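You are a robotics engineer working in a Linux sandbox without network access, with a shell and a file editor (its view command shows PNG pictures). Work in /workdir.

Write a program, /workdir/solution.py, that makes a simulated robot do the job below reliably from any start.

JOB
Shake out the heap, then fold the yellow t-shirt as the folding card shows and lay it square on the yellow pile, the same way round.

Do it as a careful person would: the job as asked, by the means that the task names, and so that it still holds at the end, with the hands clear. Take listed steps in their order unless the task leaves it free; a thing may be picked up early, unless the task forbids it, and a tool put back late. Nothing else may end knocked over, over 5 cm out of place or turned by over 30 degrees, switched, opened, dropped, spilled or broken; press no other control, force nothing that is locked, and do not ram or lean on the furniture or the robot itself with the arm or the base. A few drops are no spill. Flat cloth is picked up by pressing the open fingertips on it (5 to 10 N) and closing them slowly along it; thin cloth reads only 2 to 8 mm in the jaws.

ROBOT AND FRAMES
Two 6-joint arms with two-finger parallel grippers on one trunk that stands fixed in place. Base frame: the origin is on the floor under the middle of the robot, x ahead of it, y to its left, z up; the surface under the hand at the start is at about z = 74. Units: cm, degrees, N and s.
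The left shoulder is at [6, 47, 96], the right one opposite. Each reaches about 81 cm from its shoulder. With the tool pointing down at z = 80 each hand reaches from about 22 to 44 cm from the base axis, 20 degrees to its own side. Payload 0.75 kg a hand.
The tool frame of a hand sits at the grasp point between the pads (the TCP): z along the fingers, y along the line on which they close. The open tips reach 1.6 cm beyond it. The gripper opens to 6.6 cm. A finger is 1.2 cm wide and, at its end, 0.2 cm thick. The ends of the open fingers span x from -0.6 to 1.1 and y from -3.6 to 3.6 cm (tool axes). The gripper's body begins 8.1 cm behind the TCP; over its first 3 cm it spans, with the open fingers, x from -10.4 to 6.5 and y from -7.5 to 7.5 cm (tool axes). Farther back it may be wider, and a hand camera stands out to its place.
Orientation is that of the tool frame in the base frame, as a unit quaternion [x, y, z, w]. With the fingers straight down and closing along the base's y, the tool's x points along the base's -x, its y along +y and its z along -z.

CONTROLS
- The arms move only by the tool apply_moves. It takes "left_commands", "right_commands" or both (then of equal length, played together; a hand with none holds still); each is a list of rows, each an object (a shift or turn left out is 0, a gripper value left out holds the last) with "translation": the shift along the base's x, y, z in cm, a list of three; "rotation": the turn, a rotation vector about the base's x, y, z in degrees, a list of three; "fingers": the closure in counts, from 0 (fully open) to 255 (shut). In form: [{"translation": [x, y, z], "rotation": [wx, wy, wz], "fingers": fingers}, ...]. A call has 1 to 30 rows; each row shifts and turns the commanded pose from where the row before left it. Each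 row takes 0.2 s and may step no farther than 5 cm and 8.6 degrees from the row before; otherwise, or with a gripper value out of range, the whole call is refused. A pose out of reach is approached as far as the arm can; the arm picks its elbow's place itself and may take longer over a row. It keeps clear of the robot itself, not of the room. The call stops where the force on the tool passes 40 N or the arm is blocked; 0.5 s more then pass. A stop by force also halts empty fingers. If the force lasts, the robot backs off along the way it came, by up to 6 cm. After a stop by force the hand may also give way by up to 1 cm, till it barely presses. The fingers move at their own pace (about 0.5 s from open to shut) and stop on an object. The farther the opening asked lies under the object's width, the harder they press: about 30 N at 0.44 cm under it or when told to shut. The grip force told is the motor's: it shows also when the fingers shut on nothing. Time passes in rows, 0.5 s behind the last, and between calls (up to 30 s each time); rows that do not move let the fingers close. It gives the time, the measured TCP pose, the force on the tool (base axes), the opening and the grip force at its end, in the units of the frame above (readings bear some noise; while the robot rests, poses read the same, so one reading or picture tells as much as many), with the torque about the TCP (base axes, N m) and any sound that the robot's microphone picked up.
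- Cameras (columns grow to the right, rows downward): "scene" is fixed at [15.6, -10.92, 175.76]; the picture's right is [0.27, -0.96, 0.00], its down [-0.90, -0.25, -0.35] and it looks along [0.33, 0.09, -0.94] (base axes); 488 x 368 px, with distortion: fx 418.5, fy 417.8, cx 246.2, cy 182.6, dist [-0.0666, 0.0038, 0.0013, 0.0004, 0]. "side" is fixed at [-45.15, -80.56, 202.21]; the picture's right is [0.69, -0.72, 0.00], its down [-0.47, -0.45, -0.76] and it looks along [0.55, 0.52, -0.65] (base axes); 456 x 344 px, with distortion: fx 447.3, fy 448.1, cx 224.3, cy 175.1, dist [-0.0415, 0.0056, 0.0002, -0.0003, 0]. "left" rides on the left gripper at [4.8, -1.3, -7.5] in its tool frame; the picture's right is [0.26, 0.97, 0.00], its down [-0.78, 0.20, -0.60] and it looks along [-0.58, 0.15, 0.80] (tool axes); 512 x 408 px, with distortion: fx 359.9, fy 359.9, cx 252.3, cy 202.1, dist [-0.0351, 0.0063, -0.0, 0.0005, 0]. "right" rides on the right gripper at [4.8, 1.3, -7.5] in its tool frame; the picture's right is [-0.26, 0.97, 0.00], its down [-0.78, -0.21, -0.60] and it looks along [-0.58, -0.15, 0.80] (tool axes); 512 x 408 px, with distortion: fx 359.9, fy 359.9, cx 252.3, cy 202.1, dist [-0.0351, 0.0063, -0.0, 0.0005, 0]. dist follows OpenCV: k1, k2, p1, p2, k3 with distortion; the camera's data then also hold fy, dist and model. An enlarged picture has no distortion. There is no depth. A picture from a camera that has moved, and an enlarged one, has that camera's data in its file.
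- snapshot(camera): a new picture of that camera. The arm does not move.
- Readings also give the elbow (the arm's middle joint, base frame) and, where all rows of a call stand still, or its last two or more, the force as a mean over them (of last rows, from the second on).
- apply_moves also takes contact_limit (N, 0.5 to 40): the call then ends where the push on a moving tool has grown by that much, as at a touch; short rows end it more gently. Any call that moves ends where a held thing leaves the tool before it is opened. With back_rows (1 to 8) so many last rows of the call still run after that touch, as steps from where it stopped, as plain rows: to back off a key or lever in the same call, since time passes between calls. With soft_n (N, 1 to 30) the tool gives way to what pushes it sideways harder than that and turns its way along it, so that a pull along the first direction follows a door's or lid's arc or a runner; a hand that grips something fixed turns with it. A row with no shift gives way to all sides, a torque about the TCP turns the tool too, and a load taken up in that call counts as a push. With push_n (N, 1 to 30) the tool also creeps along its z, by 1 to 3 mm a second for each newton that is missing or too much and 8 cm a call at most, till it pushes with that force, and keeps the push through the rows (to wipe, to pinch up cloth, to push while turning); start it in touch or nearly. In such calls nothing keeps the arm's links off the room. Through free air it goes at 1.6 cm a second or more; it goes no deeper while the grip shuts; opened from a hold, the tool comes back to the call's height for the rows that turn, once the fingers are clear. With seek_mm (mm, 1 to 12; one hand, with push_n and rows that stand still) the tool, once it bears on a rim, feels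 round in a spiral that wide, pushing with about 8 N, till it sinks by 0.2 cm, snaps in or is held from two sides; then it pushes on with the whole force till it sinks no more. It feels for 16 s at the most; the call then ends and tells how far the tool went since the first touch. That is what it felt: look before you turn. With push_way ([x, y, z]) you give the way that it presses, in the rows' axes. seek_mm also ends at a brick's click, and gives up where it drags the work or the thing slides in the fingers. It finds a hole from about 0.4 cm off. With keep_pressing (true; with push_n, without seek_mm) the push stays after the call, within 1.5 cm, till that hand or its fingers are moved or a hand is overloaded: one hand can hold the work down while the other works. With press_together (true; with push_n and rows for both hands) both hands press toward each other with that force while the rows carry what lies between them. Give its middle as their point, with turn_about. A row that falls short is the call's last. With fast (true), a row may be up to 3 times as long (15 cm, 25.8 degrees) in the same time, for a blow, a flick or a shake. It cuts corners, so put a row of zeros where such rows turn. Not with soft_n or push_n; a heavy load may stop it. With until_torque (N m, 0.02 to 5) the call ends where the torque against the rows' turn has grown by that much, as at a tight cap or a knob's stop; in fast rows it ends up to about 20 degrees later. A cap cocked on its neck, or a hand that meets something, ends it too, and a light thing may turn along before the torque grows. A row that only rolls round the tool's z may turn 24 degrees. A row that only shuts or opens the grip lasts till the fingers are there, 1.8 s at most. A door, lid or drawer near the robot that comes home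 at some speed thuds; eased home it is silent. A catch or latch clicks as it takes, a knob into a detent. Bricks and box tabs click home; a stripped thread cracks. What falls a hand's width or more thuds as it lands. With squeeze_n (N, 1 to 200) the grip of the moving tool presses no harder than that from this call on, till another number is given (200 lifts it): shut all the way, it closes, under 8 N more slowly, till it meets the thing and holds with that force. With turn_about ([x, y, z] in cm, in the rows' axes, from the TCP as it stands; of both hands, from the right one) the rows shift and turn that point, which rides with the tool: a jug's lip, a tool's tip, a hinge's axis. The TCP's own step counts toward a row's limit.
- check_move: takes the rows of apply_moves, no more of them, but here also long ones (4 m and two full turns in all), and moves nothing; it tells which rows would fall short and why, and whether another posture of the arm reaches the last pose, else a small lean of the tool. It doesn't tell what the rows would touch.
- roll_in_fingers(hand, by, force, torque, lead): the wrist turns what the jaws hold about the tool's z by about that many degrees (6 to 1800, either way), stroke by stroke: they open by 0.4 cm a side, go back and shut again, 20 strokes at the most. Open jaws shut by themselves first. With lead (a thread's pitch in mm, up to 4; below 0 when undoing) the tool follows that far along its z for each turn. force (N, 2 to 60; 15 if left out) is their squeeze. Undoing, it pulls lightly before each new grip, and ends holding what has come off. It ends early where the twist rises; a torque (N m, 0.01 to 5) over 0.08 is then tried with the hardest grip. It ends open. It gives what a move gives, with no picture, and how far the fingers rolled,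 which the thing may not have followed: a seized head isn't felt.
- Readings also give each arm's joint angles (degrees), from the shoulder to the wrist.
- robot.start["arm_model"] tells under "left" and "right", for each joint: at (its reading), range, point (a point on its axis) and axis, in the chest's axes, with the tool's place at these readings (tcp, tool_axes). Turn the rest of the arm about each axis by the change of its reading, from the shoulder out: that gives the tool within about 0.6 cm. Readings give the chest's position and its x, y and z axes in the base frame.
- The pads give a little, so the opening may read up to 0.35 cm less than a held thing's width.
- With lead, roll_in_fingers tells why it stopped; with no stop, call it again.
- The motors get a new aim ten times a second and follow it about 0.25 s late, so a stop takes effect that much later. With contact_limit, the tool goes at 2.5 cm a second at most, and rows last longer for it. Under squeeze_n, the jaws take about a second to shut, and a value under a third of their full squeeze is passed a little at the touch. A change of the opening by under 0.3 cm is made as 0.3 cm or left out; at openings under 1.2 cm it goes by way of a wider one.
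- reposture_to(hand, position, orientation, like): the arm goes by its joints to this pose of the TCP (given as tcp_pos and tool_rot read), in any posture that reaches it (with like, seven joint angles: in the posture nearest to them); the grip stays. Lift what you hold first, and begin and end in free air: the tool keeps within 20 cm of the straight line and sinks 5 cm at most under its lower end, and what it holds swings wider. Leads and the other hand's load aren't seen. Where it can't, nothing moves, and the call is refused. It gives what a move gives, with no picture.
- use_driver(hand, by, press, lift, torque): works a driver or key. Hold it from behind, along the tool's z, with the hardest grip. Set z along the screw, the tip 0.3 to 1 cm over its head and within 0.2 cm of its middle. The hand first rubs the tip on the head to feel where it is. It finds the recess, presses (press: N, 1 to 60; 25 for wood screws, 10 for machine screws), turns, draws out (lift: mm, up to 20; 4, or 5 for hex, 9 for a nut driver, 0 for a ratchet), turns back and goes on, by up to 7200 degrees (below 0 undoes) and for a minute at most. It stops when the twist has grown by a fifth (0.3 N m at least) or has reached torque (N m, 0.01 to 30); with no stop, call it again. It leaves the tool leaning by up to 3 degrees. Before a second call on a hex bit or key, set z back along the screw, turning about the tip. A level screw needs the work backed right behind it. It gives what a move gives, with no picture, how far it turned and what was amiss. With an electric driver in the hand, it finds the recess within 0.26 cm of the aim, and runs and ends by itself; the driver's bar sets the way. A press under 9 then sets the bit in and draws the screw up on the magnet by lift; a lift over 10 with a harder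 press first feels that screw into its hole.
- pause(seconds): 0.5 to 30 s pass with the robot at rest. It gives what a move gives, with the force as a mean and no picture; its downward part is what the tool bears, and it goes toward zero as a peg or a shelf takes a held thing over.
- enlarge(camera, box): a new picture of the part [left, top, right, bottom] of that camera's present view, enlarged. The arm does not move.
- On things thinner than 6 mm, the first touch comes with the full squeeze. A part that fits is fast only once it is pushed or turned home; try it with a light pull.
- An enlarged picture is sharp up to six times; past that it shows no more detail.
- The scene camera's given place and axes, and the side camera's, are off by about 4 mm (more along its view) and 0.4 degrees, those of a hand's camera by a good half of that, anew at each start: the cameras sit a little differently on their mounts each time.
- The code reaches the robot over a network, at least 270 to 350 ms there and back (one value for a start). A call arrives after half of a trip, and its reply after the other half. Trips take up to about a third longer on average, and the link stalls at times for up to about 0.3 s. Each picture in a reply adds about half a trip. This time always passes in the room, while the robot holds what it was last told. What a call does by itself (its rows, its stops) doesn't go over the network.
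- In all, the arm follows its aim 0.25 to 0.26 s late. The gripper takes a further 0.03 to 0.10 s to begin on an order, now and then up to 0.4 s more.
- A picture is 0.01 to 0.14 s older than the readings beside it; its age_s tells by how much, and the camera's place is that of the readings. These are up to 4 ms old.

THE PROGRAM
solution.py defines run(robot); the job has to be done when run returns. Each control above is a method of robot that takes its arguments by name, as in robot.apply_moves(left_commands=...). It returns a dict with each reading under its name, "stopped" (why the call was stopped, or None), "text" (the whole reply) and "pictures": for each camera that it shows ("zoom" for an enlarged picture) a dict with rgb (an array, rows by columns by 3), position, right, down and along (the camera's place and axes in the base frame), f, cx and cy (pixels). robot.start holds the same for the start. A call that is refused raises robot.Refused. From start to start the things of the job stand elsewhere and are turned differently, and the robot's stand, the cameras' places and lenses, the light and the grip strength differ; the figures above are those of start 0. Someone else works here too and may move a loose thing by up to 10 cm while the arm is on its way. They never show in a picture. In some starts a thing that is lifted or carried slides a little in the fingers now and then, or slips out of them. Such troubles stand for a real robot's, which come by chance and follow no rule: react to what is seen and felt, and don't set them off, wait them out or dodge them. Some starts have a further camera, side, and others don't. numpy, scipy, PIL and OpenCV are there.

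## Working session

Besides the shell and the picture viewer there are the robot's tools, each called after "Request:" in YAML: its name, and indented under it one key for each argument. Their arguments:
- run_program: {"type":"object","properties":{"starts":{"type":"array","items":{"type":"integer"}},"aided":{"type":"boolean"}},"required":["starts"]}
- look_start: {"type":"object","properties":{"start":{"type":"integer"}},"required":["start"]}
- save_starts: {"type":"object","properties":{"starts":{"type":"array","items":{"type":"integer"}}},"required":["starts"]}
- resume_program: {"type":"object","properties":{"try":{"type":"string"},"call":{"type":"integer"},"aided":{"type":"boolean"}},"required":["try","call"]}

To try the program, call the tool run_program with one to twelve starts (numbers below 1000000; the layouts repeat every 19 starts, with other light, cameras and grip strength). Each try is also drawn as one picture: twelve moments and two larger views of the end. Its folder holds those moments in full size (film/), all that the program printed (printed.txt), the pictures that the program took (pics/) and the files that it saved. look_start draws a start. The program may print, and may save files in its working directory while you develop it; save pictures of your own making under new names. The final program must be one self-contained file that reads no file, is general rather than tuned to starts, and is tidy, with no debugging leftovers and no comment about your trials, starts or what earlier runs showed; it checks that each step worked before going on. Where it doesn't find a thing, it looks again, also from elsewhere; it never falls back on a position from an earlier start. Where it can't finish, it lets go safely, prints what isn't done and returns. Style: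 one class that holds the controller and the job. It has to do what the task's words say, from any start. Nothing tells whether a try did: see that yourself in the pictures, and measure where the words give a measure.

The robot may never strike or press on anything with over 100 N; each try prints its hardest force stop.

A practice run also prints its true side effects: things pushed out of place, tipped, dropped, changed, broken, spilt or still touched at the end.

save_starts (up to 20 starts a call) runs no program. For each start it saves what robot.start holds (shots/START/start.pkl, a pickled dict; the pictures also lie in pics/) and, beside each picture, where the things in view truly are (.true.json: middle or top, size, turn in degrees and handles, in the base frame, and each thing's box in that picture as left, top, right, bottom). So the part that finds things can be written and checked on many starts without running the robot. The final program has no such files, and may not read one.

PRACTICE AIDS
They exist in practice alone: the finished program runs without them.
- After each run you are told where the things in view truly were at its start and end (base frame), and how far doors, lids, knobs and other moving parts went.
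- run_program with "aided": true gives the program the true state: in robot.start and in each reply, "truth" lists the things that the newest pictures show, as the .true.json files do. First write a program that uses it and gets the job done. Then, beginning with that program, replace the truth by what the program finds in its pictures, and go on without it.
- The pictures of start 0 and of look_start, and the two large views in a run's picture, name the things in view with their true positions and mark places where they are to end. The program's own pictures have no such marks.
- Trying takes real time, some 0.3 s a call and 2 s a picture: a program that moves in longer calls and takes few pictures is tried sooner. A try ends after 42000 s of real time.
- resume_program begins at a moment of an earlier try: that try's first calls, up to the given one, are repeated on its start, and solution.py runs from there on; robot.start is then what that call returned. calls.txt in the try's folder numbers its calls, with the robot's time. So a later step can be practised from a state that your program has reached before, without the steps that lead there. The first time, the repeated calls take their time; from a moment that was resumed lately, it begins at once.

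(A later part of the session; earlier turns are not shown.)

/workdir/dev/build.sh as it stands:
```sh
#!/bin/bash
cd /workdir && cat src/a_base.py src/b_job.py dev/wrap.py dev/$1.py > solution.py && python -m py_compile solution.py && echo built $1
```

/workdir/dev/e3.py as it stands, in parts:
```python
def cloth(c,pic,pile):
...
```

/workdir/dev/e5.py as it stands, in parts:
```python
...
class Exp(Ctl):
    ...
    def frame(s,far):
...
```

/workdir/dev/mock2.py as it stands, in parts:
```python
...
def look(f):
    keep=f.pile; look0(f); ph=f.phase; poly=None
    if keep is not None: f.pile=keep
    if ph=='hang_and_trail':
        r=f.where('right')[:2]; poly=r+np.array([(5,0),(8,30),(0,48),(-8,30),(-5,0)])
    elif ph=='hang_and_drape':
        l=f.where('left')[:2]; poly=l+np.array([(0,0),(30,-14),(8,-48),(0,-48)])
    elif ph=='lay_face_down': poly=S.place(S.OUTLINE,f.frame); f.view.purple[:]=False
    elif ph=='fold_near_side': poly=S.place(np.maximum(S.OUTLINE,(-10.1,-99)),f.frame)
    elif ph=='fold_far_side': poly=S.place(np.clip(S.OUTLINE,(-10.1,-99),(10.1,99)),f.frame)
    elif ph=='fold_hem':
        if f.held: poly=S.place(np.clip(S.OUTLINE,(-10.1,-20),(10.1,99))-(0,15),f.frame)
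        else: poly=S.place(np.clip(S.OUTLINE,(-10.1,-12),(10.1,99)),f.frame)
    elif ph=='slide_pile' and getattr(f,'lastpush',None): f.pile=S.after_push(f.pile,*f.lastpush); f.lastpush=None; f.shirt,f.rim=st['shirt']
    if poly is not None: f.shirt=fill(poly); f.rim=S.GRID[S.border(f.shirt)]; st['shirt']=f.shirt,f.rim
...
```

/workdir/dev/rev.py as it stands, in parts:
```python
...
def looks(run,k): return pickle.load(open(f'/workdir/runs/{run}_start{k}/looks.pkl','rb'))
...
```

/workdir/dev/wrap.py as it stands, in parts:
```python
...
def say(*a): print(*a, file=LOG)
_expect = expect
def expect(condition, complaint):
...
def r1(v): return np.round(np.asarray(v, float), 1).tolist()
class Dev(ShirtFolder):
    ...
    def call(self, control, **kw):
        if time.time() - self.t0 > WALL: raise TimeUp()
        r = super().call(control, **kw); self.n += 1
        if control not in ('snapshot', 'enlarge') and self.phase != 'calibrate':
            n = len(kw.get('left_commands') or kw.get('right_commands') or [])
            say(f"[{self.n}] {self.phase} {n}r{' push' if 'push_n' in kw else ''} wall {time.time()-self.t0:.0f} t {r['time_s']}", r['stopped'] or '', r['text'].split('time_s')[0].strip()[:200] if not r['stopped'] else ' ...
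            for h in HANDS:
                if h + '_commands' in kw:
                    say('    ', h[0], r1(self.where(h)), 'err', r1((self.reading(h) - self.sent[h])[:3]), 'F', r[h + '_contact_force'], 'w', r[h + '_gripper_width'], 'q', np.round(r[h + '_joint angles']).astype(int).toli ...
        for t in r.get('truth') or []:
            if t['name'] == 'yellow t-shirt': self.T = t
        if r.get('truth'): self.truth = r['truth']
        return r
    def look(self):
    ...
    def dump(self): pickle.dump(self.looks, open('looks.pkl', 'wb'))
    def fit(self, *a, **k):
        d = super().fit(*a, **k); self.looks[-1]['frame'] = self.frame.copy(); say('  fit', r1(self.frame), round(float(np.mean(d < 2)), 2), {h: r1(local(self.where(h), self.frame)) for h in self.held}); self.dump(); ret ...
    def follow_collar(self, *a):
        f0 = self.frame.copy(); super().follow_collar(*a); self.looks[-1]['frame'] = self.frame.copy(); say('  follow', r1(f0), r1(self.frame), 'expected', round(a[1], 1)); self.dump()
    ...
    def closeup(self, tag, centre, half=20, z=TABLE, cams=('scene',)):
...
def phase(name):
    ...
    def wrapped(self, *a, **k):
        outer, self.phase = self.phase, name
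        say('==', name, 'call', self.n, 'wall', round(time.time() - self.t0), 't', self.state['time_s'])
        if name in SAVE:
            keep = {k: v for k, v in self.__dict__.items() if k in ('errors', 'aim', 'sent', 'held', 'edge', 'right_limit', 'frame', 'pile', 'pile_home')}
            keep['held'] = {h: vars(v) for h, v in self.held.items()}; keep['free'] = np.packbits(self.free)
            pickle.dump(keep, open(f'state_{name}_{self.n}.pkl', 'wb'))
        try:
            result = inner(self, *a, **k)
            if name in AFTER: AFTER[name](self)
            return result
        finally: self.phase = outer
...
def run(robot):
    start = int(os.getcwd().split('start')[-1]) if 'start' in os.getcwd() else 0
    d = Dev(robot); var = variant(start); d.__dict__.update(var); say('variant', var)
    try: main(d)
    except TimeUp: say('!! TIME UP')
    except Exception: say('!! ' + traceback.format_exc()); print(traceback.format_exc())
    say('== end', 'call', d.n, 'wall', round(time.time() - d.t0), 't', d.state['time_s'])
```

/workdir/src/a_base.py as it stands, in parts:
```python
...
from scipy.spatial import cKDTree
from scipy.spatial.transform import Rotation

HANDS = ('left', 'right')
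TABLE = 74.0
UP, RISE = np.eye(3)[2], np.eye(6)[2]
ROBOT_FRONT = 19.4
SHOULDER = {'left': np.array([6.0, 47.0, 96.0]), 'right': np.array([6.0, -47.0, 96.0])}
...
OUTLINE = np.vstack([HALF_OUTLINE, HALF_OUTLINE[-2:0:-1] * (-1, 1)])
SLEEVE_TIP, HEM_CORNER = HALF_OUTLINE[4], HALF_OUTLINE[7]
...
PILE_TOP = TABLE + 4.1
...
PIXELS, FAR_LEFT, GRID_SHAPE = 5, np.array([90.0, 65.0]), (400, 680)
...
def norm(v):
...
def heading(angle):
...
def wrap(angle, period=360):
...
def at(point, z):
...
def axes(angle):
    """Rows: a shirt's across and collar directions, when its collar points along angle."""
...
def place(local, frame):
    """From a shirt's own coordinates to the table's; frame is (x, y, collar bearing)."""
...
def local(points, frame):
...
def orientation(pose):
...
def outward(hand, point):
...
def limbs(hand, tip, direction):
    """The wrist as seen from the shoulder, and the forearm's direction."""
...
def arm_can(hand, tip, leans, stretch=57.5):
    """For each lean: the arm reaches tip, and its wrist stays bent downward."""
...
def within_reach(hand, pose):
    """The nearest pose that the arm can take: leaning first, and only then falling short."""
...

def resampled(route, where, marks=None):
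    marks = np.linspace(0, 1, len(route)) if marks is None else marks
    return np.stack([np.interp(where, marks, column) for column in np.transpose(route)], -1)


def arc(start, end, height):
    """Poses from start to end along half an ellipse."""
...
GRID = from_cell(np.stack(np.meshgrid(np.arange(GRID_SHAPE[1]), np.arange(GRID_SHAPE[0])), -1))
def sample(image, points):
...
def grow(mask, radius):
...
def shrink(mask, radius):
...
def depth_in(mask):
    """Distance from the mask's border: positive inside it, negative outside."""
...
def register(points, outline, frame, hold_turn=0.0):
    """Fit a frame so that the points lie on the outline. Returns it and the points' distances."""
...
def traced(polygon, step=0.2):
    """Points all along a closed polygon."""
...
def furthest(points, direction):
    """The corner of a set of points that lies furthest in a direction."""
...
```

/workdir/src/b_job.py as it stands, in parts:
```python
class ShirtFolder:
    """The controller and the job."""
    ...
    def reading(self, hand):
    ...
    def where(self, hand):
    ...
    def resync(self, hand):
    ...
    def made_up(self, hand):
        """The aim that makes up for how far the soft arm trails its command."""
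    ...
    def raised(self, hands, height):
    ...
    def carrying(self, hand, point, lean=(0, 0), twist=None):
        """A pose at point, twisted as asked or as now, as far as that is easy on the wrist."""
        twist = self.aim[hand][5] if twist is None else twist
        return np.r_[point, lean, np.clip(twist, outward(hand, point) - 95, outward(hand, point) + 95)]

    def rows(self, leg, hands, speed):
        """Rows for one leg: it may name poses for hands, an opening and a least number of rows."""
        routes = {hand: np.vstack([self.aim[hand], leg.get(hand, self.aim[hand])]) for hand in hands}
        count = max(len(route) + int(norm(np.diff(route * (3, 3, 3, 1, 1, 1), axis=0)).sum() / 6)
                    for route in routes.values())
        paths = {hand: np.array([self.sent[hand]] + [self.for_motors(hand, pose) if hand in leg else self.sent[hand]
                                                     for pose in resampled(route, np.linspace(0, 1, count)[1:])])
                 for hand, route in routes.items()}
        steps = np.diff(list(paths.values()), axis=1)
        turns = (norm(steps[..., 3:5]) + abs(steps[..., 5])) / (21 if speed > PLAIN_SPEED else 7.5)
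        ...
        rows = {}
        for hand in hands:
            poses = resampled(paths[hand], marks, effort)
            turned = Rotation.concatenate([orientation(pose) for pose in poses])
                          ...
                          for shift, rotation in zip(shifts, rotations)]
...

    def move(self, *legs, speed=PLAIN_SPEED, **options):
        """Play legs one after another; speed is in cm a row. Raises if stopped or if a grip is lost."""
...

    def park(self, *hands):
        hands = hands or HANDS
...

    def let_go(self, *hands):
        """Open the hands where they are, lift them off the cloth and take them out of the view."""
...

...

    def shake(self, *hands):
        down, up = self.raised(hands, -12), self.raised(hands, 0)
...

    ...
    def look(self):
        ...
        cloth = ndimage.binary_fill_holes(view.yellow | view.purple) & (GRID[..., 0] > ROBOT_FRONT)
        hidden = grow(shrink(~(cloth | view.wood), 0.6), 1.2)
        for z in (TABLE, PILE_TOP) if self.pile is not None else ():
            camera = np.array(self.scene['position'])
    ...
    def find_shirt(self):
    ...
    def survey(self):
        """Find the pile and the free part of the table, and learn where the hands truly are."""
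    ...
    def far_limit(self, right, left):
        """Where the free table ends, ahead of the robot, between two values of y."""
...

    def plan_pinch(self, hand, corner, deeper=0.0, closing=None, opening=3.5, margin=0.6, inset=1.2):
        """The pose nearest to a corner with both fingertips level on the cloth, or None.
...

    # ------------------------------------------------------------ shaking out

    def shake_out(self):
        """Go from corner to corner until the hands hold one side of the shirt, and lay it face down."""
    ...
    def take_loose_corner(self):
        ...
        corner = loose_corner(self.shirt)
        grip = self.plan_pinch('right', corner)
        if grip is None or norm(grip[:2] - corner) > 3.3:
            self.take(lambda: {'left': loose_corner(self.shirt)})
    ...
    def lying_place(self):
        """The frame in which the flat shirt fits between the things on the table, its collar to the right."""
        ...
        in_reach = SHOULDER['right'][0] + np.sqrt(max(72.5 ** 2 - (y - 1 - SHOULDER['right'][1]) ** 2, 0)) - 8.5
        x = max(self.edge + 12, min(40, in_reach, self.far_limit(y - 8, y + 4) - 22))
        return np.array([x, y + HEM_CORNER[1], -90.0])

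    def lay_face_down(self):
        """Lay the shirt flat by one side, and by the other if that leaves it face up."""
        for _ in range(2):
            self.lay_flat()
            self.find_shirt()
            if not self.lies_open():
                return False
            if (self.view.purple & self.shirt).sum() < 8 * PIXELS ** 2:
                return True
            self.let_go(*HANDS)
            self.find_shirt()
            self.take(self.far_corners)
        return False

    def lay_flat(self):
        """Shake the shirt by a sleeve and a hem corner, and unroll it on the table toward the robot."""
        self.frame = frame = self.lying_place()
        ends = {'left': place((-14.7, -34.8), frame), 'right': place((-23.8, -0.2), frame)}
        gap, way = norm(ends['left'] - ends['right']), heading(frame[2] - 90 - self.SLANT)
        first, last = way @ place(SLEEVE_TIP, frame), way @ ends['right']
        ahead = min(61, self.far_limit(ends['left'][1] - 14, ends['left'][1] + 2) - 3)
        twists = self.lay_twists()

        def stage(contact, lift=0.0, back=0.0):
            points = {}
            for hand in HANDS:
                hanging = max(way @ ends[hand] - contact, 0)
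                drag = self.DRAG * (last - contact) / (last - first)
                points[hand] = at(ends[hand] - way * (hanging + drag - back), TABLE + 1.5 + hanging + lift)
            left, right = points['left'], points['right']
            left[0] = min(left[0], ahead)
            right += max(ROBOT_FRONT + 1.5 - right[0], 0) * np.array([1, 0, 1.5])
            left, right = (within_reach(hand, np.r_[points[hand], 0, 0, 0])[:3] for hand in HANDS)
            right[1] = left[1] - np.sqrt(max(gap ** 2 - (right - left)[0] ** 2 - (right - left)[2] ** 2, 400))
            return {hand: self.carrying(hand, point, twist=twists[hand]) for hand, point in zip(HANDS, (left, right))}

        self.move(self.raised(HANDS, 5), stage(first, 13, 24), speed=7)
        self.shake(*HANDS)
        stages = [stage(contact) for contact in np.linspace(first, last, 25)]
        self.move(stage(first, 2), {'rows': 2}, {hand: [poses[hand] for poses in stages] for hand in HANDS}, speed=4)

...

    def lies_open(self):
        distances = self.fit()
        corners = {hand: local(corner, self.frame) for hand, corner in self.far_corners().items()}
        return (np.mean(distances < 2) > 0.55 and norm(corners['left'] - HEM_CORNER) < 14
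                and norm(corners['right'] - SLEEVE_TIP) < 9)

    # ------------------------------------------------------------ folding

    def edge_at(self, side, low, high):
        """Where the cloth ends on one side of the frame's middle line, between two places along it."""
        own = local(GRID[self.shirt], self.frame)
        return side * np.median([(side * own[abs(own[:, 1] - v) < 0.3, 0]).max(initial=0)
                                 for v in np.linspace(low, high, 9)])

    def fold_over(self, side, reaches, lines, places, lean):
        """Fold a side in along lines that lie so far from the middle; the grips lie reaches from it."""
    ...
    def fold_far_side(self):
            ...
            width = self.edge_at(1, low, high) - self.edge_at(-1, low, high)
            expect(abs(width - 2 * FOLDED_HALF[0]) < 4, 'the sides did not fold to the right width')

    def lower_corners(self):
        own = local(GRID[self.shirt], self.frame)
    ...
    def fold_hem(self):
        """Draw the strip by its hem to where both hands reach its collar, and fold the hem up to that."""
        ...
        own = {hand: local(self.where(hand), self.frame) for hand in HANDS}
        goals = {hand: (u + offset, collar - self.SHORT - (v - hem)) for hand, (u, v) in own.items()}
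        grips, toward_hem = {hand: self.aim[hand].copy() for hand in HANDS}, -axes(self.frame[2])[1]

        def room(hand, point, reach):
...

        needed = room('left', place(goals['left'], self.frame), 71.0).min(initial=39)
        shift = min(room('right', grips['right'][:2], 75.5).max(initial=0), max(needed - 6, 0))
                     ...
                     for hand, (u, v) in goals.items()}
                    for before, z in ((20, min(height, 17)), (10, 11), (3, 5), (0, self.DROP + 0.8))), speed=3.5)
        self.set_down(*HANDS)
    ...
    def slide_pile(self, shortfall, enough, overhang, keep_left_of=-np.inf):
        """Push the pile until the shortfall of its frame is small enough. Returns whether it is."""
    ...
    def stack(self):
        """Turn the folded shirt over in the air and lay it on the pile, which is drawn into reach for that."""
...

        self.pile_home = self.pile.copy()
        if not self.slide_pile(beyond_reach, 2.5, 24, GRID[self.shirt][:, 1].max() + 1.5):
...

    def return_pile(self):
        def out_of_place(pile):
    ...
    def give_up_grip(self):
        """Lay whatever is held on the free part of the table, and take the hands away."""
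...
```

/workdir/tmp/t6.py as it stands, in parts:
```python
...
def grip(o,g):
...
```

```bash
cd /workdir && cp src/b_job.py tmp/b_job_012.py && python - <<'EOF'
p='src/a_base.py'; s=open(p).read()
s=s.replace("from scipy.spatial.transform import Rotation\n","from scipy.spatial.transform import Rotation\nfrom scipy.stats import siegelslopes\n")
s=s.replace('''def resampled(route''','''def bulk(hand, pose):
    """Balls that enclose a gripper and its forearm: their middles and radii."""
    rotation = orientation(pose)
    wrist, forearm = limbs(hand, pose[:3], rotation.apply(UP))
    gripper = pose[:3] + rotation.apply([(0, 0, -11), (0, 0, -16), (-7, 0, -12)])
    middles = np.vstack([gripper, SHOULDER[hand] + wrist - np.array([[0], [8], [16]]) * forearm])
    return middles, np.array([6.3, 6.3, 3.5, 5, 4.5, 4.5])


def clearance(one, other):
    return (norm(one[0][:, None] - other[0]) - one[1][:, None] - other[1]).min()


def resampled(route''',1)
open(p,'w').write(s)

p='src/b_job.py'; s=open(p).read()
def between(a,b,new):
    global s
    i=s.index(a); j=s.index(b,i); s=s[:i]+new+s[j:]
s=s.replace("outward(hand, point) - 95, outward(hand, point) + 95)]","outward(hand, point) - 150, outward(hand, point) + 150)]")
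between("        for hand in hands:\n            astray =","    def park(",'''        astray = [hand for hand in hands if norm((self.sent[hand] - self.reading(hand))[:3]) > 4.5]
        for hand in hands if self.state['stopped'] else astray:
            self.resync(hand)
        for hand in [hand for hand in self.held if self.state[hand + '_gripper_width'] < 0.02]:
            del self.held[hand]
            raise RuntimeError(f'the shirt slipped from the {hand} hand')
        expect(not self.state['stopped'], f"a move was stopped ({self.state['stopped']})")
        expect(not astray, 'a hand did not get where it was sent')

''')
between("    def let_go(self","    def shake(self",'''    def let_go(self, *hands, onward=(0, 0)):
        """Open the hands, lift them off the cloth and take them out of the view.

        With onward, they first stroke over the cloth by that much.
        """
        for hand in hands:
            self.held.pop(hand, None)
        stroked = {hand: self.aim[hand] + np.r_[onward, 0, 0, 0, 0] for hand in hands}
        self.move({'opening': 3.5, 'rows': 2}, stroked, {hand: pose + 7 * RISE for hand, pose in stroked.items()}, speed=3)
        self.park(*hands)

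    def press(self, hands, force, opening, sink):
        """Press the fingertips down, and open or shut them along the cloth."""
        self.move({hand: self.made_up(hand) - sink * RISE for hand in hands}, {'rows': 3}, {'opening': opening},
                  push_n=force, push_way=[0, 0, -1], squeeze_n=60)
        for hand in hands:
            self.sent[hand][2] = self.aim[hand][2] = self.reading(hand)[2] - 0.6

    def set_down(self, hands, how, way):
        if how == 'spread':
            self.held.clear()
            self.press(hands, 3, 4.0, 0.5)
        else:
            self.move({hand: self.made_up(hand) for hand in hands})
        self.let_go(*hands, onward=5 * way * (how == 'wipe'))

''')
s=s.replace('''        hidden = grow(shrink(~(cloth | view.wood), 0.6), 1.2)
''','''        dark = view.green < 0.6 * ndimage.maximum_filter(view.green, 5 * PIXELS)
        hidden = grow(shrink(~cloth & (dark | ~view.wood), 0.4), 1.2)
''')
between("    def plan_pinch(self","    # ------------------------------------------------------------ shaking out",'''    def pinches(self, hand, corner, deeper=0.0, closing=None, opening=3.5, margin=0.6, inset=1.2):
        """Poses near a corner with both fingertips level on the cloth, each with its cost and bulk.

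        closing is the bearing along which the fingers should close; margin and inset are
        how far inside the rim the fingertips and the middle between them must be.
        """
        depth, leans = depth_in(self.shirt) - deeper, np.arange(-10, 47, 2.0)
        spots = GRID[(norm(GRID - corner) < 5.5 + 2 * deeper) & (depth >= inset) & (GRID[..., 0] > self.edge + 1.2)][::2]
        error = self.error(hand, within_reach(hand, np.r_[corner, TABLE, 0, 0, 0]))[:3]
        for turn in np.arange(-100, 101, 8.0):
            twist = outward(hand, corner) + turn
            jaw = heading(twist + 90) * opening / 2
            fit = spots[np.minimum(sample(depth, spots + jaw), sample(depth, spots - jaw)) >= margin]
            tips = np.column_stack([fit, np.full(len(fit), TABLE)])
            askew = 0 if closing is None else abs(wrap(twist + 90 - closing, 180))
            cost = norm(fit - corner)[:, None] + 0.02 * abs(leans) + 0.003 * abs(turn) + 0.03 * askew
            cost[~arm_can(hand, tips[:, None] - error, leans[:, None] * heading(twist), 58.2)] = np.inf
            if np.isfinite(cost).any():
                spot, lean = np.unravel_index(cost.argmin(), cost.shape)
                pose = np.r_[tips[spot], leans[lean] * heading(twist), twist]
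                yield SimpleNamespace(cost=cost.min(), pose=pose, bulk=bulk(hand, pose))

    def plan_pinch(self, corners, deeper=0.0, **manner):
        """The best poses for the hands at their corners that keep the arms apart, or None."""
        options = [self.pinches(hand, corner, deeper, **manner) for hand, corner in corners.items()]
        holding = [bulk(hand, self.aim[hand]) for hand in self.held]
        for choice in sorted(product(*options), key=lambda some: sum(option.cost for option in some)):
            arms = holding + [option.bulk for option in choice]
            if len(arms) < 2 or clearance(*arms) > 0.5:
                return {hand: option.pose for hand, option in zip(corners, choice)}
        return None

    def pinch(self, grips, opening, force, thickness):
        """Press the open fingertips on the cloth and close them along it."""
        def above(height):
            return {hand: grip + height * RISE for hand, grip in grips.items()}

        self.move({**above(12), 'opening': opening, 'speed': 12}, {}, {**above(1.8 + thickness), 'speed': 3.5})
        self.press(grips, force, 0, 0.9)

    def take(self, find_corners, opening=3.5, force=6, thickness=0.0, **manner):
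        """Pinch the corners that are found for the hands; after a miss, look again and reach further in."""
        for attempt in range(4):
            corners = {hand: corner for hand, corner in find_corners().items() if hand not in self.held}
            opening = max(opening, 2.5 + 0.5 * attempt)
            grips = self.plan_pinch(corners, 0.4 * attempt, opening=opening, **manner)
            expect(grips, 'a corner of the shirt is out of reach')
            self.pinch(grips, opening, force, thickness)
            for hand in grips:
                if 0.14 < self.state[hand + '_gripper_width'] < 2:
                    self.held[hand] = self.where(hand)[:2] - corners[hand]
            missed = [hand for hand in grips if hand not in self.held]
            if not missed:
                return
            self.let_go(*missed)
            self.find_shirt()
        raise RuntimeError('the fingers did not catch the cloth')

''')
s=s.replace('''        grip = self.plan_pinch('right', corner)
        if grip is None or norm(grip[:2] - corner) > 3.3:''','''        grips = self.plan_pinch({'right': corner})
        if grips is None or norm(grips['right'][:2] - corner) > 3.3:''')
s=s.replace("x = max(self.edge + 12, min(40, in_reach,","x = max(self.edge + 13, min(40, in_reach,")
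between("    def lay_face_down(self","    def lower_corners(self",'''    def lay_face_down(self):
        """Lay the shirt out by one side, then by the other, until it lies flat and face down."""
        self.lay_flat(self.FIRST_GAP, True)
        for turn in range(5):
            self.find_shirt()
            if not self.lies_open():
                return False
            if turn and (self.view.purple & self.shirt).sum() < 8 * PIXELS ** 2 and self.lies_flat():
                return True
            self.let_go(*HANDS)
            self.find_shirt()
            self.take(self.far_corners, **self.LAY_PINCH)
            left, right = self.own_grips().values()
            self.lay_flat(min(norm(left - right), norm((self.where('left') - self.where('right'))[:3]) + 2) - self.SLACK)
        return False

    def own_grips(self):
        """Where on the flat shirt the hands have just taken its far side."""
        return {hand: corner + axes(self.frame[2]) @ self.held[hand] for hand, corner in zip(HANDS, (HEM_CORNER, SLEEVE_TIP))}

    def lay_flat(self, gap, shaken=False):
        """Hang the shirt by a sleeve and a hem corner, and unroll it on the table toward the robot."""
        self.frame = frame = self.lying_place()
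        ends = {'left': place((-13.5, -33), frame), 'right': place((-23, 0), frame)}
        way = heading(frame[2] - 90 - self.SLANT)
        first, last = way @ place(SLEEVE_TIP, frame), way @ ends['right']
        ahead = min(61, self.far_limit(ends['left'][1] - 14, ends['left'][1] + 2) - 3)
        twists = {'left': self.aim['left'][5] + self.UNWIND * shaken, 'right': self.aim['right'][5]}

        def stage(contact, lift=0.0, back=0.0):
            points = {}
            for hand in HANDS:
                hanging = max(way @ ends[hand] - contact, 0)
                drag = self.DRAG * min((last - contact) / 22, 1)
                points[hand] = at(ends[hand] - way * (hanging + drag - back), TABLE + 1.5 + hanging + lift)
            left, right = points['left'], points['right']
            left[0] = min(left[0], ahead)
            right += max(ROBOT_FRONT + 1.5 - right[0], 0) * np.array([1, 0, 1.5])
            left, right = (within_reach(hand, np.r_[points[hand], 0, 0, 0])[:3] for hand in HANDS)
            right[1] = left[1] - np.sqrt(max(gap ** 2 - (right - left)[0] ** 2 - (right - left)[2] ** 2, 400))
            return {hand: self.carrying(hand, point, twist=twists[hand]) for hand, point in zip(HANDS, (left, right))}

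        self.move({**self.raised(HANDS, 5), 'speed': 3}, stage(first, 13, 24) if shaken else stage(first, 5), speed=7)
        if shaken:
            self.shake(*HANDS)
        stages = [stage(contact) for contact in np.linspace(first, last, 25)]
        self.move(stage(first, 5), {'rows': 2}, {hand: [poses[hand] for poses in stages] for hand in HANDS}, speed=4)

    SLANT, DRAG, FIRST_GAP, SLACK, UNWIND = 0, 5, 32, 2.5, 0

    def far_corners(self):
        own = local(GRID[self.shirt], self.frame)
        return {'left': place(furthest(own[own[:, 1] < -15], (1, -1)), self.frame),
                'right': place(furthest(own, (1, 0.1)), self.frame)}

    def lies_open(self):
        own = local(GRID[self.shirt], self.frame)
        if len(own) < 750 * PIXELS ** 2 or own[:, 1].min() > -20:
            return False
        corners = {hand: local(corner, self.frame) for hand, corner in self.far_corners().items()}
        return norm(corners['left'] - HEM_CORNER) < 18 and norm(corners['right'] - SLEEVE_TIP) < 12

    def lies_flat(self):
        """Fit the frame to the shirt's body, and tell whether that has its proper shape."""
        for _ in range(2):
            u, v = local(self.rim, self.frame).T
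            body = self.rim[(u > -12) & ((u < 15) | (v < -10))]
            self.frame, distances = register(body, traced(OUTLINE), self.frame)
        self.flatness = np.mean(distances < 1.2)
        return self.flatness > self.FLAT

    FLAT = 0.0

    # ------------------------------------------------------------ folding

    def edge_at(self, side, low, high):
        """Where the cloth ends on one side of the frame's middle line, between two places along it."""
        own = local(GRID[self.shirt], self.frame)
        return side * np.median([(side * own[abs(own[:, 1] - v) < 0.3, 0]).max(initial=0)
                                 for v in np.linspace(low, high, 9)])

    def side_edge(self, side):
        """How far from the middle line a side of the shirt runs, at the hem and at the sleeve."""
        u, v = local(self.rim, self.frame).T
        beside = (side * u > 6) & (v > -31) & (v < 6)
        expect(np.ptp(np.r_[v[beside], -12]) > 10, 'a side of the shirt is not to be seen')
        slope, at_sleeve = siegelslopes(side * u[beside], v[beside])
        return np.array([at_sleeve - 33 * slope, at_sleeve])

    def fold_over(self, side, grips, lines, lean, height, release):
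        """Fold a side in along a line that lies so far from the middle at the hem and at the sleeve.

        The hands stop short of the end, and go the rest of the way by what the camera sees.
        """
        across = side * axes(self.frame[2])[0]
        flaps = np.array([grips[hand][0] for hand in HANDS]) - lines
        ends = {hand: place((side * (line - flap + self.LOOP + short), grips[hand][1]), self.frame)
                for hand, line, flap, short in zip(HANDS, lines, flaps, (0, 2.5))}
        self.move({hand: arc(self.aim[hand], self.carrying(hand, at(ends[hand], TABLE + z), lean * across), 0.45 * flap + 1)
                   for hand, flap, z in zip(HANDS, flaps, (min(height, 2), height))}, speed=3)
        self.find_shirt()
        further = np.clip(1.8 * (self.side_edge(side) - lines), (-1, -1), (3, 6))
        self.move({hand: self.aim[hand] - np.r_[length * across, 0, 0, 0, 0] for hand, length in zip(HANDS, further)}, speed=2)
        self.set_down(HANDS, release, -across)
        self.find_shirt()
        expect(abs(self.side_edge(side) - lines).max() < 2, 'a side did not fold along its line')

    LOOP, NEAR, FAR = 2.0, (0, 2, 'plain'), (30, 4, 'plain')
    LAY_PINCH = SIDE_PINCH = dict(closing=0, opening=2.6, margin=0.3, inset=0.9)
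    HEM_PINCH = EDGE_PINCH = dict(closing=90)
    LINES = np.array([9.5, 10.3])

    def fold_near_side(self):
        grips = {'left': (13.5, -33.8), 'right': (23, -0.3)}
        self.fold_over(-1, grips, self.LINES, *self.NEAR)

    def fold_far_side(self):
        lines = np.clip(2 * self.LINES - self.side_edge(-1), 8.5, 12)
        self.take(self.far_corners, **self.SIDE_PINCH)
        grips = {hand: local(self.where(hand), self.frame) - (1, 0) for hand in HANDS}
        self.fold_over(1, grips, lines, *self.FAR)

''')
between("        goals = {hand: (u + offset","        grips, toward_hem",'''        fold = collar - self.LENGTH
        goals = {hand: (u + offset, 2 * fold - v - self.HEM_SHORT) for hand, (u, v) in own.items()}
''')
s=s.replace("needed = room('left', place(goals['left'], self.frame), 71.0).min(initial=39)","needed = room('left', place(goals['left'], self.frame), 68.5).min(initial=39)")
between("                    for before, z in ((20,","    def follow_collar",'''                    for before, z in ((17, min(height, 17)), (9, 11), (3, 6), (0, 4))), speed=3.5)
        self.find_shirt()
        u, v = local(self.rim, self.frame).T
        seen = v[(abs(u) < 8.5) & (abs(v - fold) < 6)]
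        further = np.clip(1.8 * (fold - np.median(seen)), -1, 5) if len(seen) > 10 else 2.5
        self.move({hand: self.aim[hand] - np.r_[further * toward_hem, 0, 0, 0, 0] for hand in HANDS}, speed=2)
        self.set_down(HANDS, 'plain', -toward_hem)
        self.find_shirt()
        low, high = self.ends()
        expect(abs(high - low - self.LENGTH) < 3, 'the hem did not fold to the right length')

    LENGTH, HEM_SHORT = 23.5, 5.5

''')
between("        self.pile_home = self.pile.copy()","    def return_pile",'''        hands = self.STACK_HANDS
        if len(hands) == 2:
            self.pile_home = self.pile.copy()
            expect(self.slide_pile(beyond_reach, 2.5, 24, GRID[self.shirt][:, 1].max() + 1.5),
                   'the pile is out of reach of the right hand')
        fold, collar = self.ends()
        middle = sum(self.edge_at(side, fold + 2, collar - 5) for side in (1, -1)) / 2
        self.take(self.lower_corners if len(hands) == 2 else lambda: {'left': place((middle, fold), self.frame)},
                  thickness=1.0, **self.EDGE_PINCH)
        own = {hand: local(self.where(hand), self.frame) - (middle, fold) for hand in hands}
        start, length = np.r_[place((middle, fold), self.frame), self.frame[2]], collar - fold
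        grips = {hand: self.aim[hand].copy() for hand in hands}

        def holding(frame, z, lean):
            """The hands' poses when the frame lies on the fold and faces the way that the collar once did."""
            return {hand: self.carrying(hand, at(place(own[hand] * (1, 0), frame), z), -lean * heading(frame[2]),
                                        grips[hand][5] + frame[2] - start[2]) for hand in hands}

        def on_pile(along):
            return np.r_[place((0, along), self.pile), start[2] + wrap(self.pile[2] + 180 - start[2])]

        high, end = PILE_TOP + length + 4, self.STUB - length / 2
        swing_round = [holding(start + share * (on_pile(length / 2 + 2) - start), high, 20 * share)
                       for share in np.linspace(0.1, 1, 10)]
        self.move({**self.raised(hands, 3), 'speed': 1.5}, holding(start + np.r_[6 * heading(start[2]), 0], high - 8, 0),
                  holding(start, high, 0), {hand: [poses[hand] for poses in swing_round] for hand in hands}, speed=3.5)
        self.move({hand: self.made_up(hand) for hand in hands})
        self.note('hang')
        self.move(holding(on_pile(length / 2 + 2), PILE_TOP + length, 20),
                  holding(on_pile(end + 3), PILE_TOP + 4, self.LAY_LEAN),
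                  holding(on_pile(end), PILE_TOP + 2.3, self.LAY_LEAN), speed=2.5)
        self.note('down')
        self.set_down(hands, self.STACK_RELEASE, -heading(self.pile[2]))

    STUB, LAY_LEAN, STACK_HANDS, STACK_RELEASE = 0.5, 30, HANDS, 'plain'

    def note(self, tag):
        pass

''')
open(p,'w').write(s)

p='dev/wrap.py'; s=open(p).read()
between("    def fit(self","    def follow_collar",'''    def lies_open(self):
        ok = super().lies_open(); keep = self.frame.copy(); self.flatness = -1
        if ok: ShirtFolder.lies_flat(self)
        self.looks[-1]['frame'] = self.frame.copy(); self.dump()
        say('  open', ok, 'area', int(self.shirt.sum() / 25), 'flat', round(self.flatness, 2), r1(self.frame), {h: r1(local(self.where(h), self.frame)) for h in self.held}); self.frame = keep
        return ok
    def lay_flat(self, gap, *a): say('  gap', round(gap, 1), {h: r1(v) for h, v in self.held.items()}); super().lay_flat(gap, *a)
    def side_edge(self, side):
        e = super().side_edge(side); say('  edge', side, r1(e), {h: r1(local(self.where(h), self.frame)) for h in self.held}); return e
    def ends(self):
        e = super().ends(); say('  ends', r1(e)); return e
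    def note(self, tag):
        p = np.mean([self.where(h)[:3] for h in self.held], 0)
        self.closeup(tag, p[:2] if tag == 'hang' else self.pile, 22, p[2] - 10 if tag == 'hang' else PILE_TOP, ('scene', 'side')); say('  T', tag, self.T)
''')
s=s.replace("    except Exception: say('!! ' + traceback.format_exc()); print(traceback.format_exc())","    except RuntimeError as e: say('!! FAILED', e)\n    except Exception: say('!! ' + traceback.format_exc())")
s=s.replace("keep['held'] = {h: vars(v) for h, v in self.held.items()}; ","")
s=s.replace('''            for h in HANDS:
                if h + '_commands' in kw:''','''            if CLEAR and len(self.held) == 2: say('      clear', round(clearance(*(bulk(h, self.reading(h)) for h in HANDS)), 1))
            for h in HANDS:
                if h + '_commands' in kw:''').replace("_expect = expect","CLEAR = 'mock' in os.getcwd()\n_expect = expect")
open(p,'w').write(s)
p='dev/mock2.py'; s=open(p).read()
s=s.replace("        if f.held: poly=S.place(np.clip(S.OUTLINE,(-10.1,-20),(10.1,99))-(0,15),f.frame)","        if f.held and f.aim['left'][2]>84: poly=S.place(np.clip(S.OUTLINE,(-10.1,-20),(10.1,99))-(0,18),f.frame)")
open(p,'w').write(s)
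EOF
cat > dev/v2.py <<'EOF'

WALL = 6300
SOFT = ('did not fold',)
STARTS = [0, 1, 2, 3, 5, 6, 8, 9, 11, 15, 17, 26]
def variant(start):
    i = STARTS.index(start) if start in STARTS else 0
    edge = dict(closing=0, opening=2.6, margin=0.3, inset=0.9)
    over = dict(closing=0, opening=3.0, margin=-0.4, inset=0.9)
    return dict(UNWIND=[-135, -90, 90][i % 3], SLANT=[0, 6][i % 2], DRAG=[3, 7][i // 6], SLACK=[1.5, 3, 4.5][i // 2 % 3],
                NEAR=[(0, 2, 'plain'), (0, 1.8, 'spread')][i // 3 % 2],
                FAR=[(30, 4.5, 'plain'), (30, 2.2, 'wipe'), (30, 2.5, 'plain')][i % 3],
                LAY_PINCH=edge, SIDE_PINCH=[edge, over][i // 3 % 2],
                HEM_PINCH=[dict(closing=90), dict(closing=90, opening=2.8, margin=0.4, inset=1.0)][i % 2],
                STACK_HANDS=('left',) if i % 4 == 1 else HANDS, STACK_RELEASE=['plain', 'spread'][i // 4 % 2],
                EDGE_PINCH=dict(closing=90, opening=4.0, margin=0.0) if i % 4 in (1, 2) else dict(closing=90))
def main(d):
    for attempt in range(3):
        try:
            if not attempt: d.survey()
            d.shake_out(); d.fold_near_side(); d.fold_far_side(); d.fold_hem(); d.stack(); d.return_pile()
            break
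        except RuntimeError as e:
            say('!! AGAIN', e)
            if time.time() - d.t0 > 3000: return d.look()
            d.give_up_grip()
    d.closeup('end', d.pile, 20, PILE_TOP, ('scene', 'side')); say('  T', d.T)
EOF
dev/build.sh v2 && for k in 0 1 26 9; do python dev/mock2.py $k >/dev/null; echo "--- $k"; grep "!!\|Error\|== end\|push \[\|  edge\|pinch\|  gap\|  open\|ends" tmp/mock/start$k/log.txt | tail -n +4| cut -c1-170; grep clear tmp/mock/start$k/log.txt | awk '{printf "%s ",$2}'; echo; done
```

```text
built v2
--- 0
  gap 32 {'left': [0.0, -3.3], 'right': [-2.6, -0.1]}
  open True area 1711 flat 1.0 [40.0, -29.0, -90.0] {'left': [-13.5, -33.0], 'right': [-19.1, -2.0]}
  pinch {'left': [54.4, 5.2, 74.0, -0.7, -28.0, -91.4], 'right': [64.2, -29.0, 74.0, 2.2, 23.9, 84.8]} 2.6
  gap 34.2 {'left': [-1.5, -0.7], 'right': [-1.6, -0.1]}
  open True area 1711 flat 1.0 [40.0, -29.0, -90.0] {'left': [-13.5, -33.0], 'right': [-19.1, 0.3]}
  edge -1 [10.2, 10.2] {'left': [-7.5, -33.8], 'right': [-2.1, -0.3]}
  edge -1 [10.2, 10.2] {}
  edge -1 [10.2, 10.2] {}
  pinch {'left': [54.4, 5.2, 74.0, -0.7, -28.0, -91.4], 'right': [64.2, -29.0, 74.0, 2.2, 23.9, 84.8]} 2.6
  edge 1 [10.0, 10.0] {'left': [6.2, -34.2], 'right': [2.1, 0.0]}
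  edge 1 [10.0, 10.0] {}
  ends [-35.0, 12.2]
  pinch {'left': [31.0, 3.6, 74.0, -0.0, -0.0, -159.8], 'right': [48.2, 4.2, 74.0, 16.6, 17.4, 46.3]} 3.5
  ends [-12.1, 12.3]
  push [271.0, 5.0, -12.0, 24.0] left [46.1, 38.4, 75.1, 0.2, -12.0, 91.0]
  ends [-12.1, 12.3]
  pinch {'left': [31.0, -1.2, 74.0, -0.0, -0.0, -162.5], 'right': [48.8, -1.2, 74.0, 15.7, 3.2, 11.6]} 3.5
  push [79.0, 5.0, 12.0, -4.0] left [43.2, 5.3, 75.1, 1.5, 7.9, -101.0]
== end call 193 wall 6 t 258.2
41.9 41.9 32.9 29.3 29.3 14.9 14.5 25.4 13.7 13.5 13.1 13.1 13.7 13.4 13.4 0.8 5.5 6.0 6.0 12.3 13.0 13.0 8.1 8.1 
--- 1
  gap 32 {'left': [0.0, -3.3], 'right': [-2.6, -0.1]}
  open True area 1714 flat 1.0 [40.0, -31.4, -90.0] {'left': [-13.5, -33.0], 'right': [-19.1, -2.0]}
  pinch {'left': [54.4, 2.8, 74.0, 2.6, -29.9, -85.0], 'right': [64.2, -31.0, 74.0, 2.3, 17.9, 82.7]} 2.6
  gap 33.9 {'left': [-1.5, -0.7], 'right': [-1.6, 0.3]}
  open True area 1714 flat 1.0 [40.0, -31.4, -90.0] {'left': [-13.5, -33.0], 'right': [-19.1, -0.1]}
  edge -1 [10.2, 10.2] {'left': [-7.5, -33.8], 'right': [-2.1, -0.3]}
  edge -1 [10.2, 10.2] {}
  edge -1 [10.2, 10.2] {}
  pinch {'left': [54.4, 2.8, 74.0, 2.6, -29.9, -85.0], 'right': [64.2, -31.0, 74.0, 2.3, 17.9, 82.7]} 2.6
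  edge 1 [10.0, 10.0] {'left': [6.2, -34.2], 'right': [2.1, -0.4]}
  edge 1 [10.0, 10.0] {}
  ends [-35.0, 12.4]
  pinch {'left': [30.8, 1.8, 74.0, -0.0, -0.0, -161.2], 'right': [48.8, 2.0, 74.0, 17.5, 9.7, 29.0]} 2.8
  ends [-11.9, 12.3]
  ends [-11.9, 12.3]
  pinch {'left': [39.8, -3.4, 74.0, 12.0, -0.6, -3.0]} 4.0
== end call 190 wall 5 t 248.7
40.4 40.4 31.4 30.3 30.3 12.6 12.6 26.8 13.5 13.4 13.0 13.0 13.3 12.9 12.9 0.7 6.3 6.8 6.8 
--- 26
  pinch {'right': [58.6, 3.8, 74.0, 35.6, 29.1, 39.3]} 3.5
  gap 32 {'left': [0.0, -3.3], 'right': [-4.4, -2.9]}
  open True area 1707 flat 1.0 [43.2, -20.0, -89.9] {'left': [-13.4, -33.1], 'right': [-22.3, -2.4]}
  pinch {'left': [57.6, 14.2, 74.0, -0.3, -18.0, -91.1], 'right': [67.4, -19.2, 74.0, 16.1, 38.8, 67.4]} 2.6
  gap 30.7 {'left': [-1.5, -0.7], 'right': [-1.6, 0.5]}
  open True area 1707 flat 1.0 [43.2, -20.0, -89.9] {'left': [-13.4, -33.1], 'right': [-22.3, -3.7]}
  edge -1 [10.0, 10.0] {'left': [-7.5, -33.8], 'right': [-2.1, -0.3]}
  edge -1 [10.0, 10.0] {}
  edge -1 [10.0, 10.0] {}
  pinch {'left': [58.2, 14.2, 74.0, -0.4, -22.0, -91.1], 'right': [67.8, -20.0, 74.0, 16.2, 38.7, 67.2]} 3.0
  edge 1 [10.2, 10.2] {'left': [6.0, -34.1], 'right': [2.1, 0.1]}
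  edge 1 [10.2, 10.2] {}
  ends [-35.0, 12.3]
  pinch {'left': [34.0, 13.2, 74.0, 0.0, 0.0, 2.2], 'right': [50.2, 11.4, 74.0, 25.2, 38.5, 56.7]} 2.8
  ends [-12.1, 12.3]
  push [257.0, 14.0, -32.0, 24.0] left [60.8, 52.1, 75.1, -2.7, -11.7, 77.0]
  ends [-12.1, 12.3]
  pinch {'left': [34.2, 7.6, 74.0, 0.0, 0.0, 22.1], 'right': [51.2, 8.4, 74.0, 23.3, 32.5, 54.4]} 3.5
  push [45.0, 14.0, 32.0, -4.0] left [39.9, 14.5, 75.1, 8.5, 8.5, -135.0]
== end call 199 wall 6 t 280.1
40.5 40.5 32.0 30.9 30.9 17.1 16.8 24.0 10.0 14.7 14.2 13.9 13.9 13.9 2.3 0.2 0.9 0.8 9.8 11.4 11.3 17.7 17.7 
--- 9
  gap 32 {'left': [-0.0, -3.3], 'right': [-2.6, -0.1]}
  open True area 1713 flat 1.0 [42.5, -33.8, -89.9] {'left': [-13.5, -32.9], 'right': [-21.6, -2.1]}
  pinch {'left': [56.8, 0.2, 74.0, 9.3, -41.0, -77.2], 'right': [66.8, -33.4, 74.0, 8.0, 24.7, 72.0]} 2.6
  gap 33.7 {'left': [-1.5, -0.9], 'right': [-1.4, 0.3]}
  open True area 1713 flat 1.0 [42.5, -33.8, -89.9] {'left': [-13.5, -32.9], 'right': [-21.6, -0.3]}
  edge -1 [10.1, 10.1] {'left': [-7.5, -33.8], 'right': [-2.1, -0.3]}
  edge -1 [10.1, 10.1] {}
  edge -1 [10.1, 10.1] {}
  pinch {'left': [56.8, 0.2, 74.0, 9.3, -41.0, -77.2], 'right': [67.0, -33.2, 74.0, 9.6, 19.8, 64.0]} 2.6
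  edge 1 [10.1, 10.1] {'left': [6.5, -34.0], 'right': [2.0, -0.6]}
  edge 1 [10.1, 10.1] {}
  ends [-35.0, 12.4]
  pinch {'left': [33.4, -0.6, 74.0, -0.0, -0.0, -160.0], 'right': [51.4, -0.4, 74.0, 18.0, 8.8, 26.0]} 2.8
  ends [-11.9, 12.3]
  push [273.0, 6.5, -16.0, 24.0] left [54.7, 32.4, 75.1, 0.6, -12.0, 93.0]
  ends [-11.9, 12.3]
  pinch {'left': [33.6, -6.2, 74.0, 10.0, -0.4, -2.5], 'right': [51.4, -6.0, 74.0, 9.9, 1.2, 7.0]} 3.5
  push [77.0, 6.5, 0.0, -4.0] right [46.2, -1.2, 75.1, 9.4, 40.9, 77.0]
== end call 193 wall 6 t 263.4
41.9 41.9 32.6 30.3 30.3 13.2 12.3 26.1 13.7 13.9 13.6 13.6 13.1 13.0 13.0 0.4 7.7 8.0 8.0 8.3 8.8 8.7 1.7 
```

```bash
cd /workdir && python - <<'EOF'
p='src/b_job.py'; s=open(p).read()
s=s.replace("opening=3.5, margin=0.6, inset=1.2):\n        \"\"\"Poses near","opening=3.5, margin=0.6, inset=1.2, least_turn=-96):\n        \"\"\"Poses near")
s=s.replace("for turn in np.arange(-100, 101, 8.0):","for turn in np.arange(least_turn, 101, 8.0):")
s=s.replace("thickness=1.0, **self.EDGE_PINCH)","thickness=1.0, least_turn=-16, **self.EDGE_PINCH)")
open(p,'w').write(s)
EOF
dev/build.sh v2 && for k in 0 1 26; do python dev/mock2.py $k >/dev/null; grep "!!\|Error\|== end\|pinch" tmp/mock/start$k/log.txt | tail -n 2| cut -c1-170; grep clear tmp/mock/start$k/log.txt | tail -5 | awk '{printf "%s ",$2}'; echo; done
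```

```text
built v2
  pinch {'left': [31.8, -0.6, 74.0, 0.0, -0.0, -54.5], 'right': [48.4, -0.8, 74.0, 11.9, 7.3, 31.6]} 3.5
== end call 193 wall 5 t 256.8
9.8 10.6 10.5 6.8 6.8 
  pinch {'left': [39.8, -3.4, 74.0, 14.0, 0.2, 1.0]} 4.0
== end call 190 wall 5 t 249.5
13.0 1.0 6.4 6.9 6.9 
  pinch {'left': [34.2, 7.6, 74.0, 0.0, 0.0, 18.1], 'right': [51.2, 8.4, 74.0, 21.0, 34.1, 58.4]} 3.5
== end call 199 wall 6 t 279.9
9.5 11.2 11.1 17.5 17.6 
```

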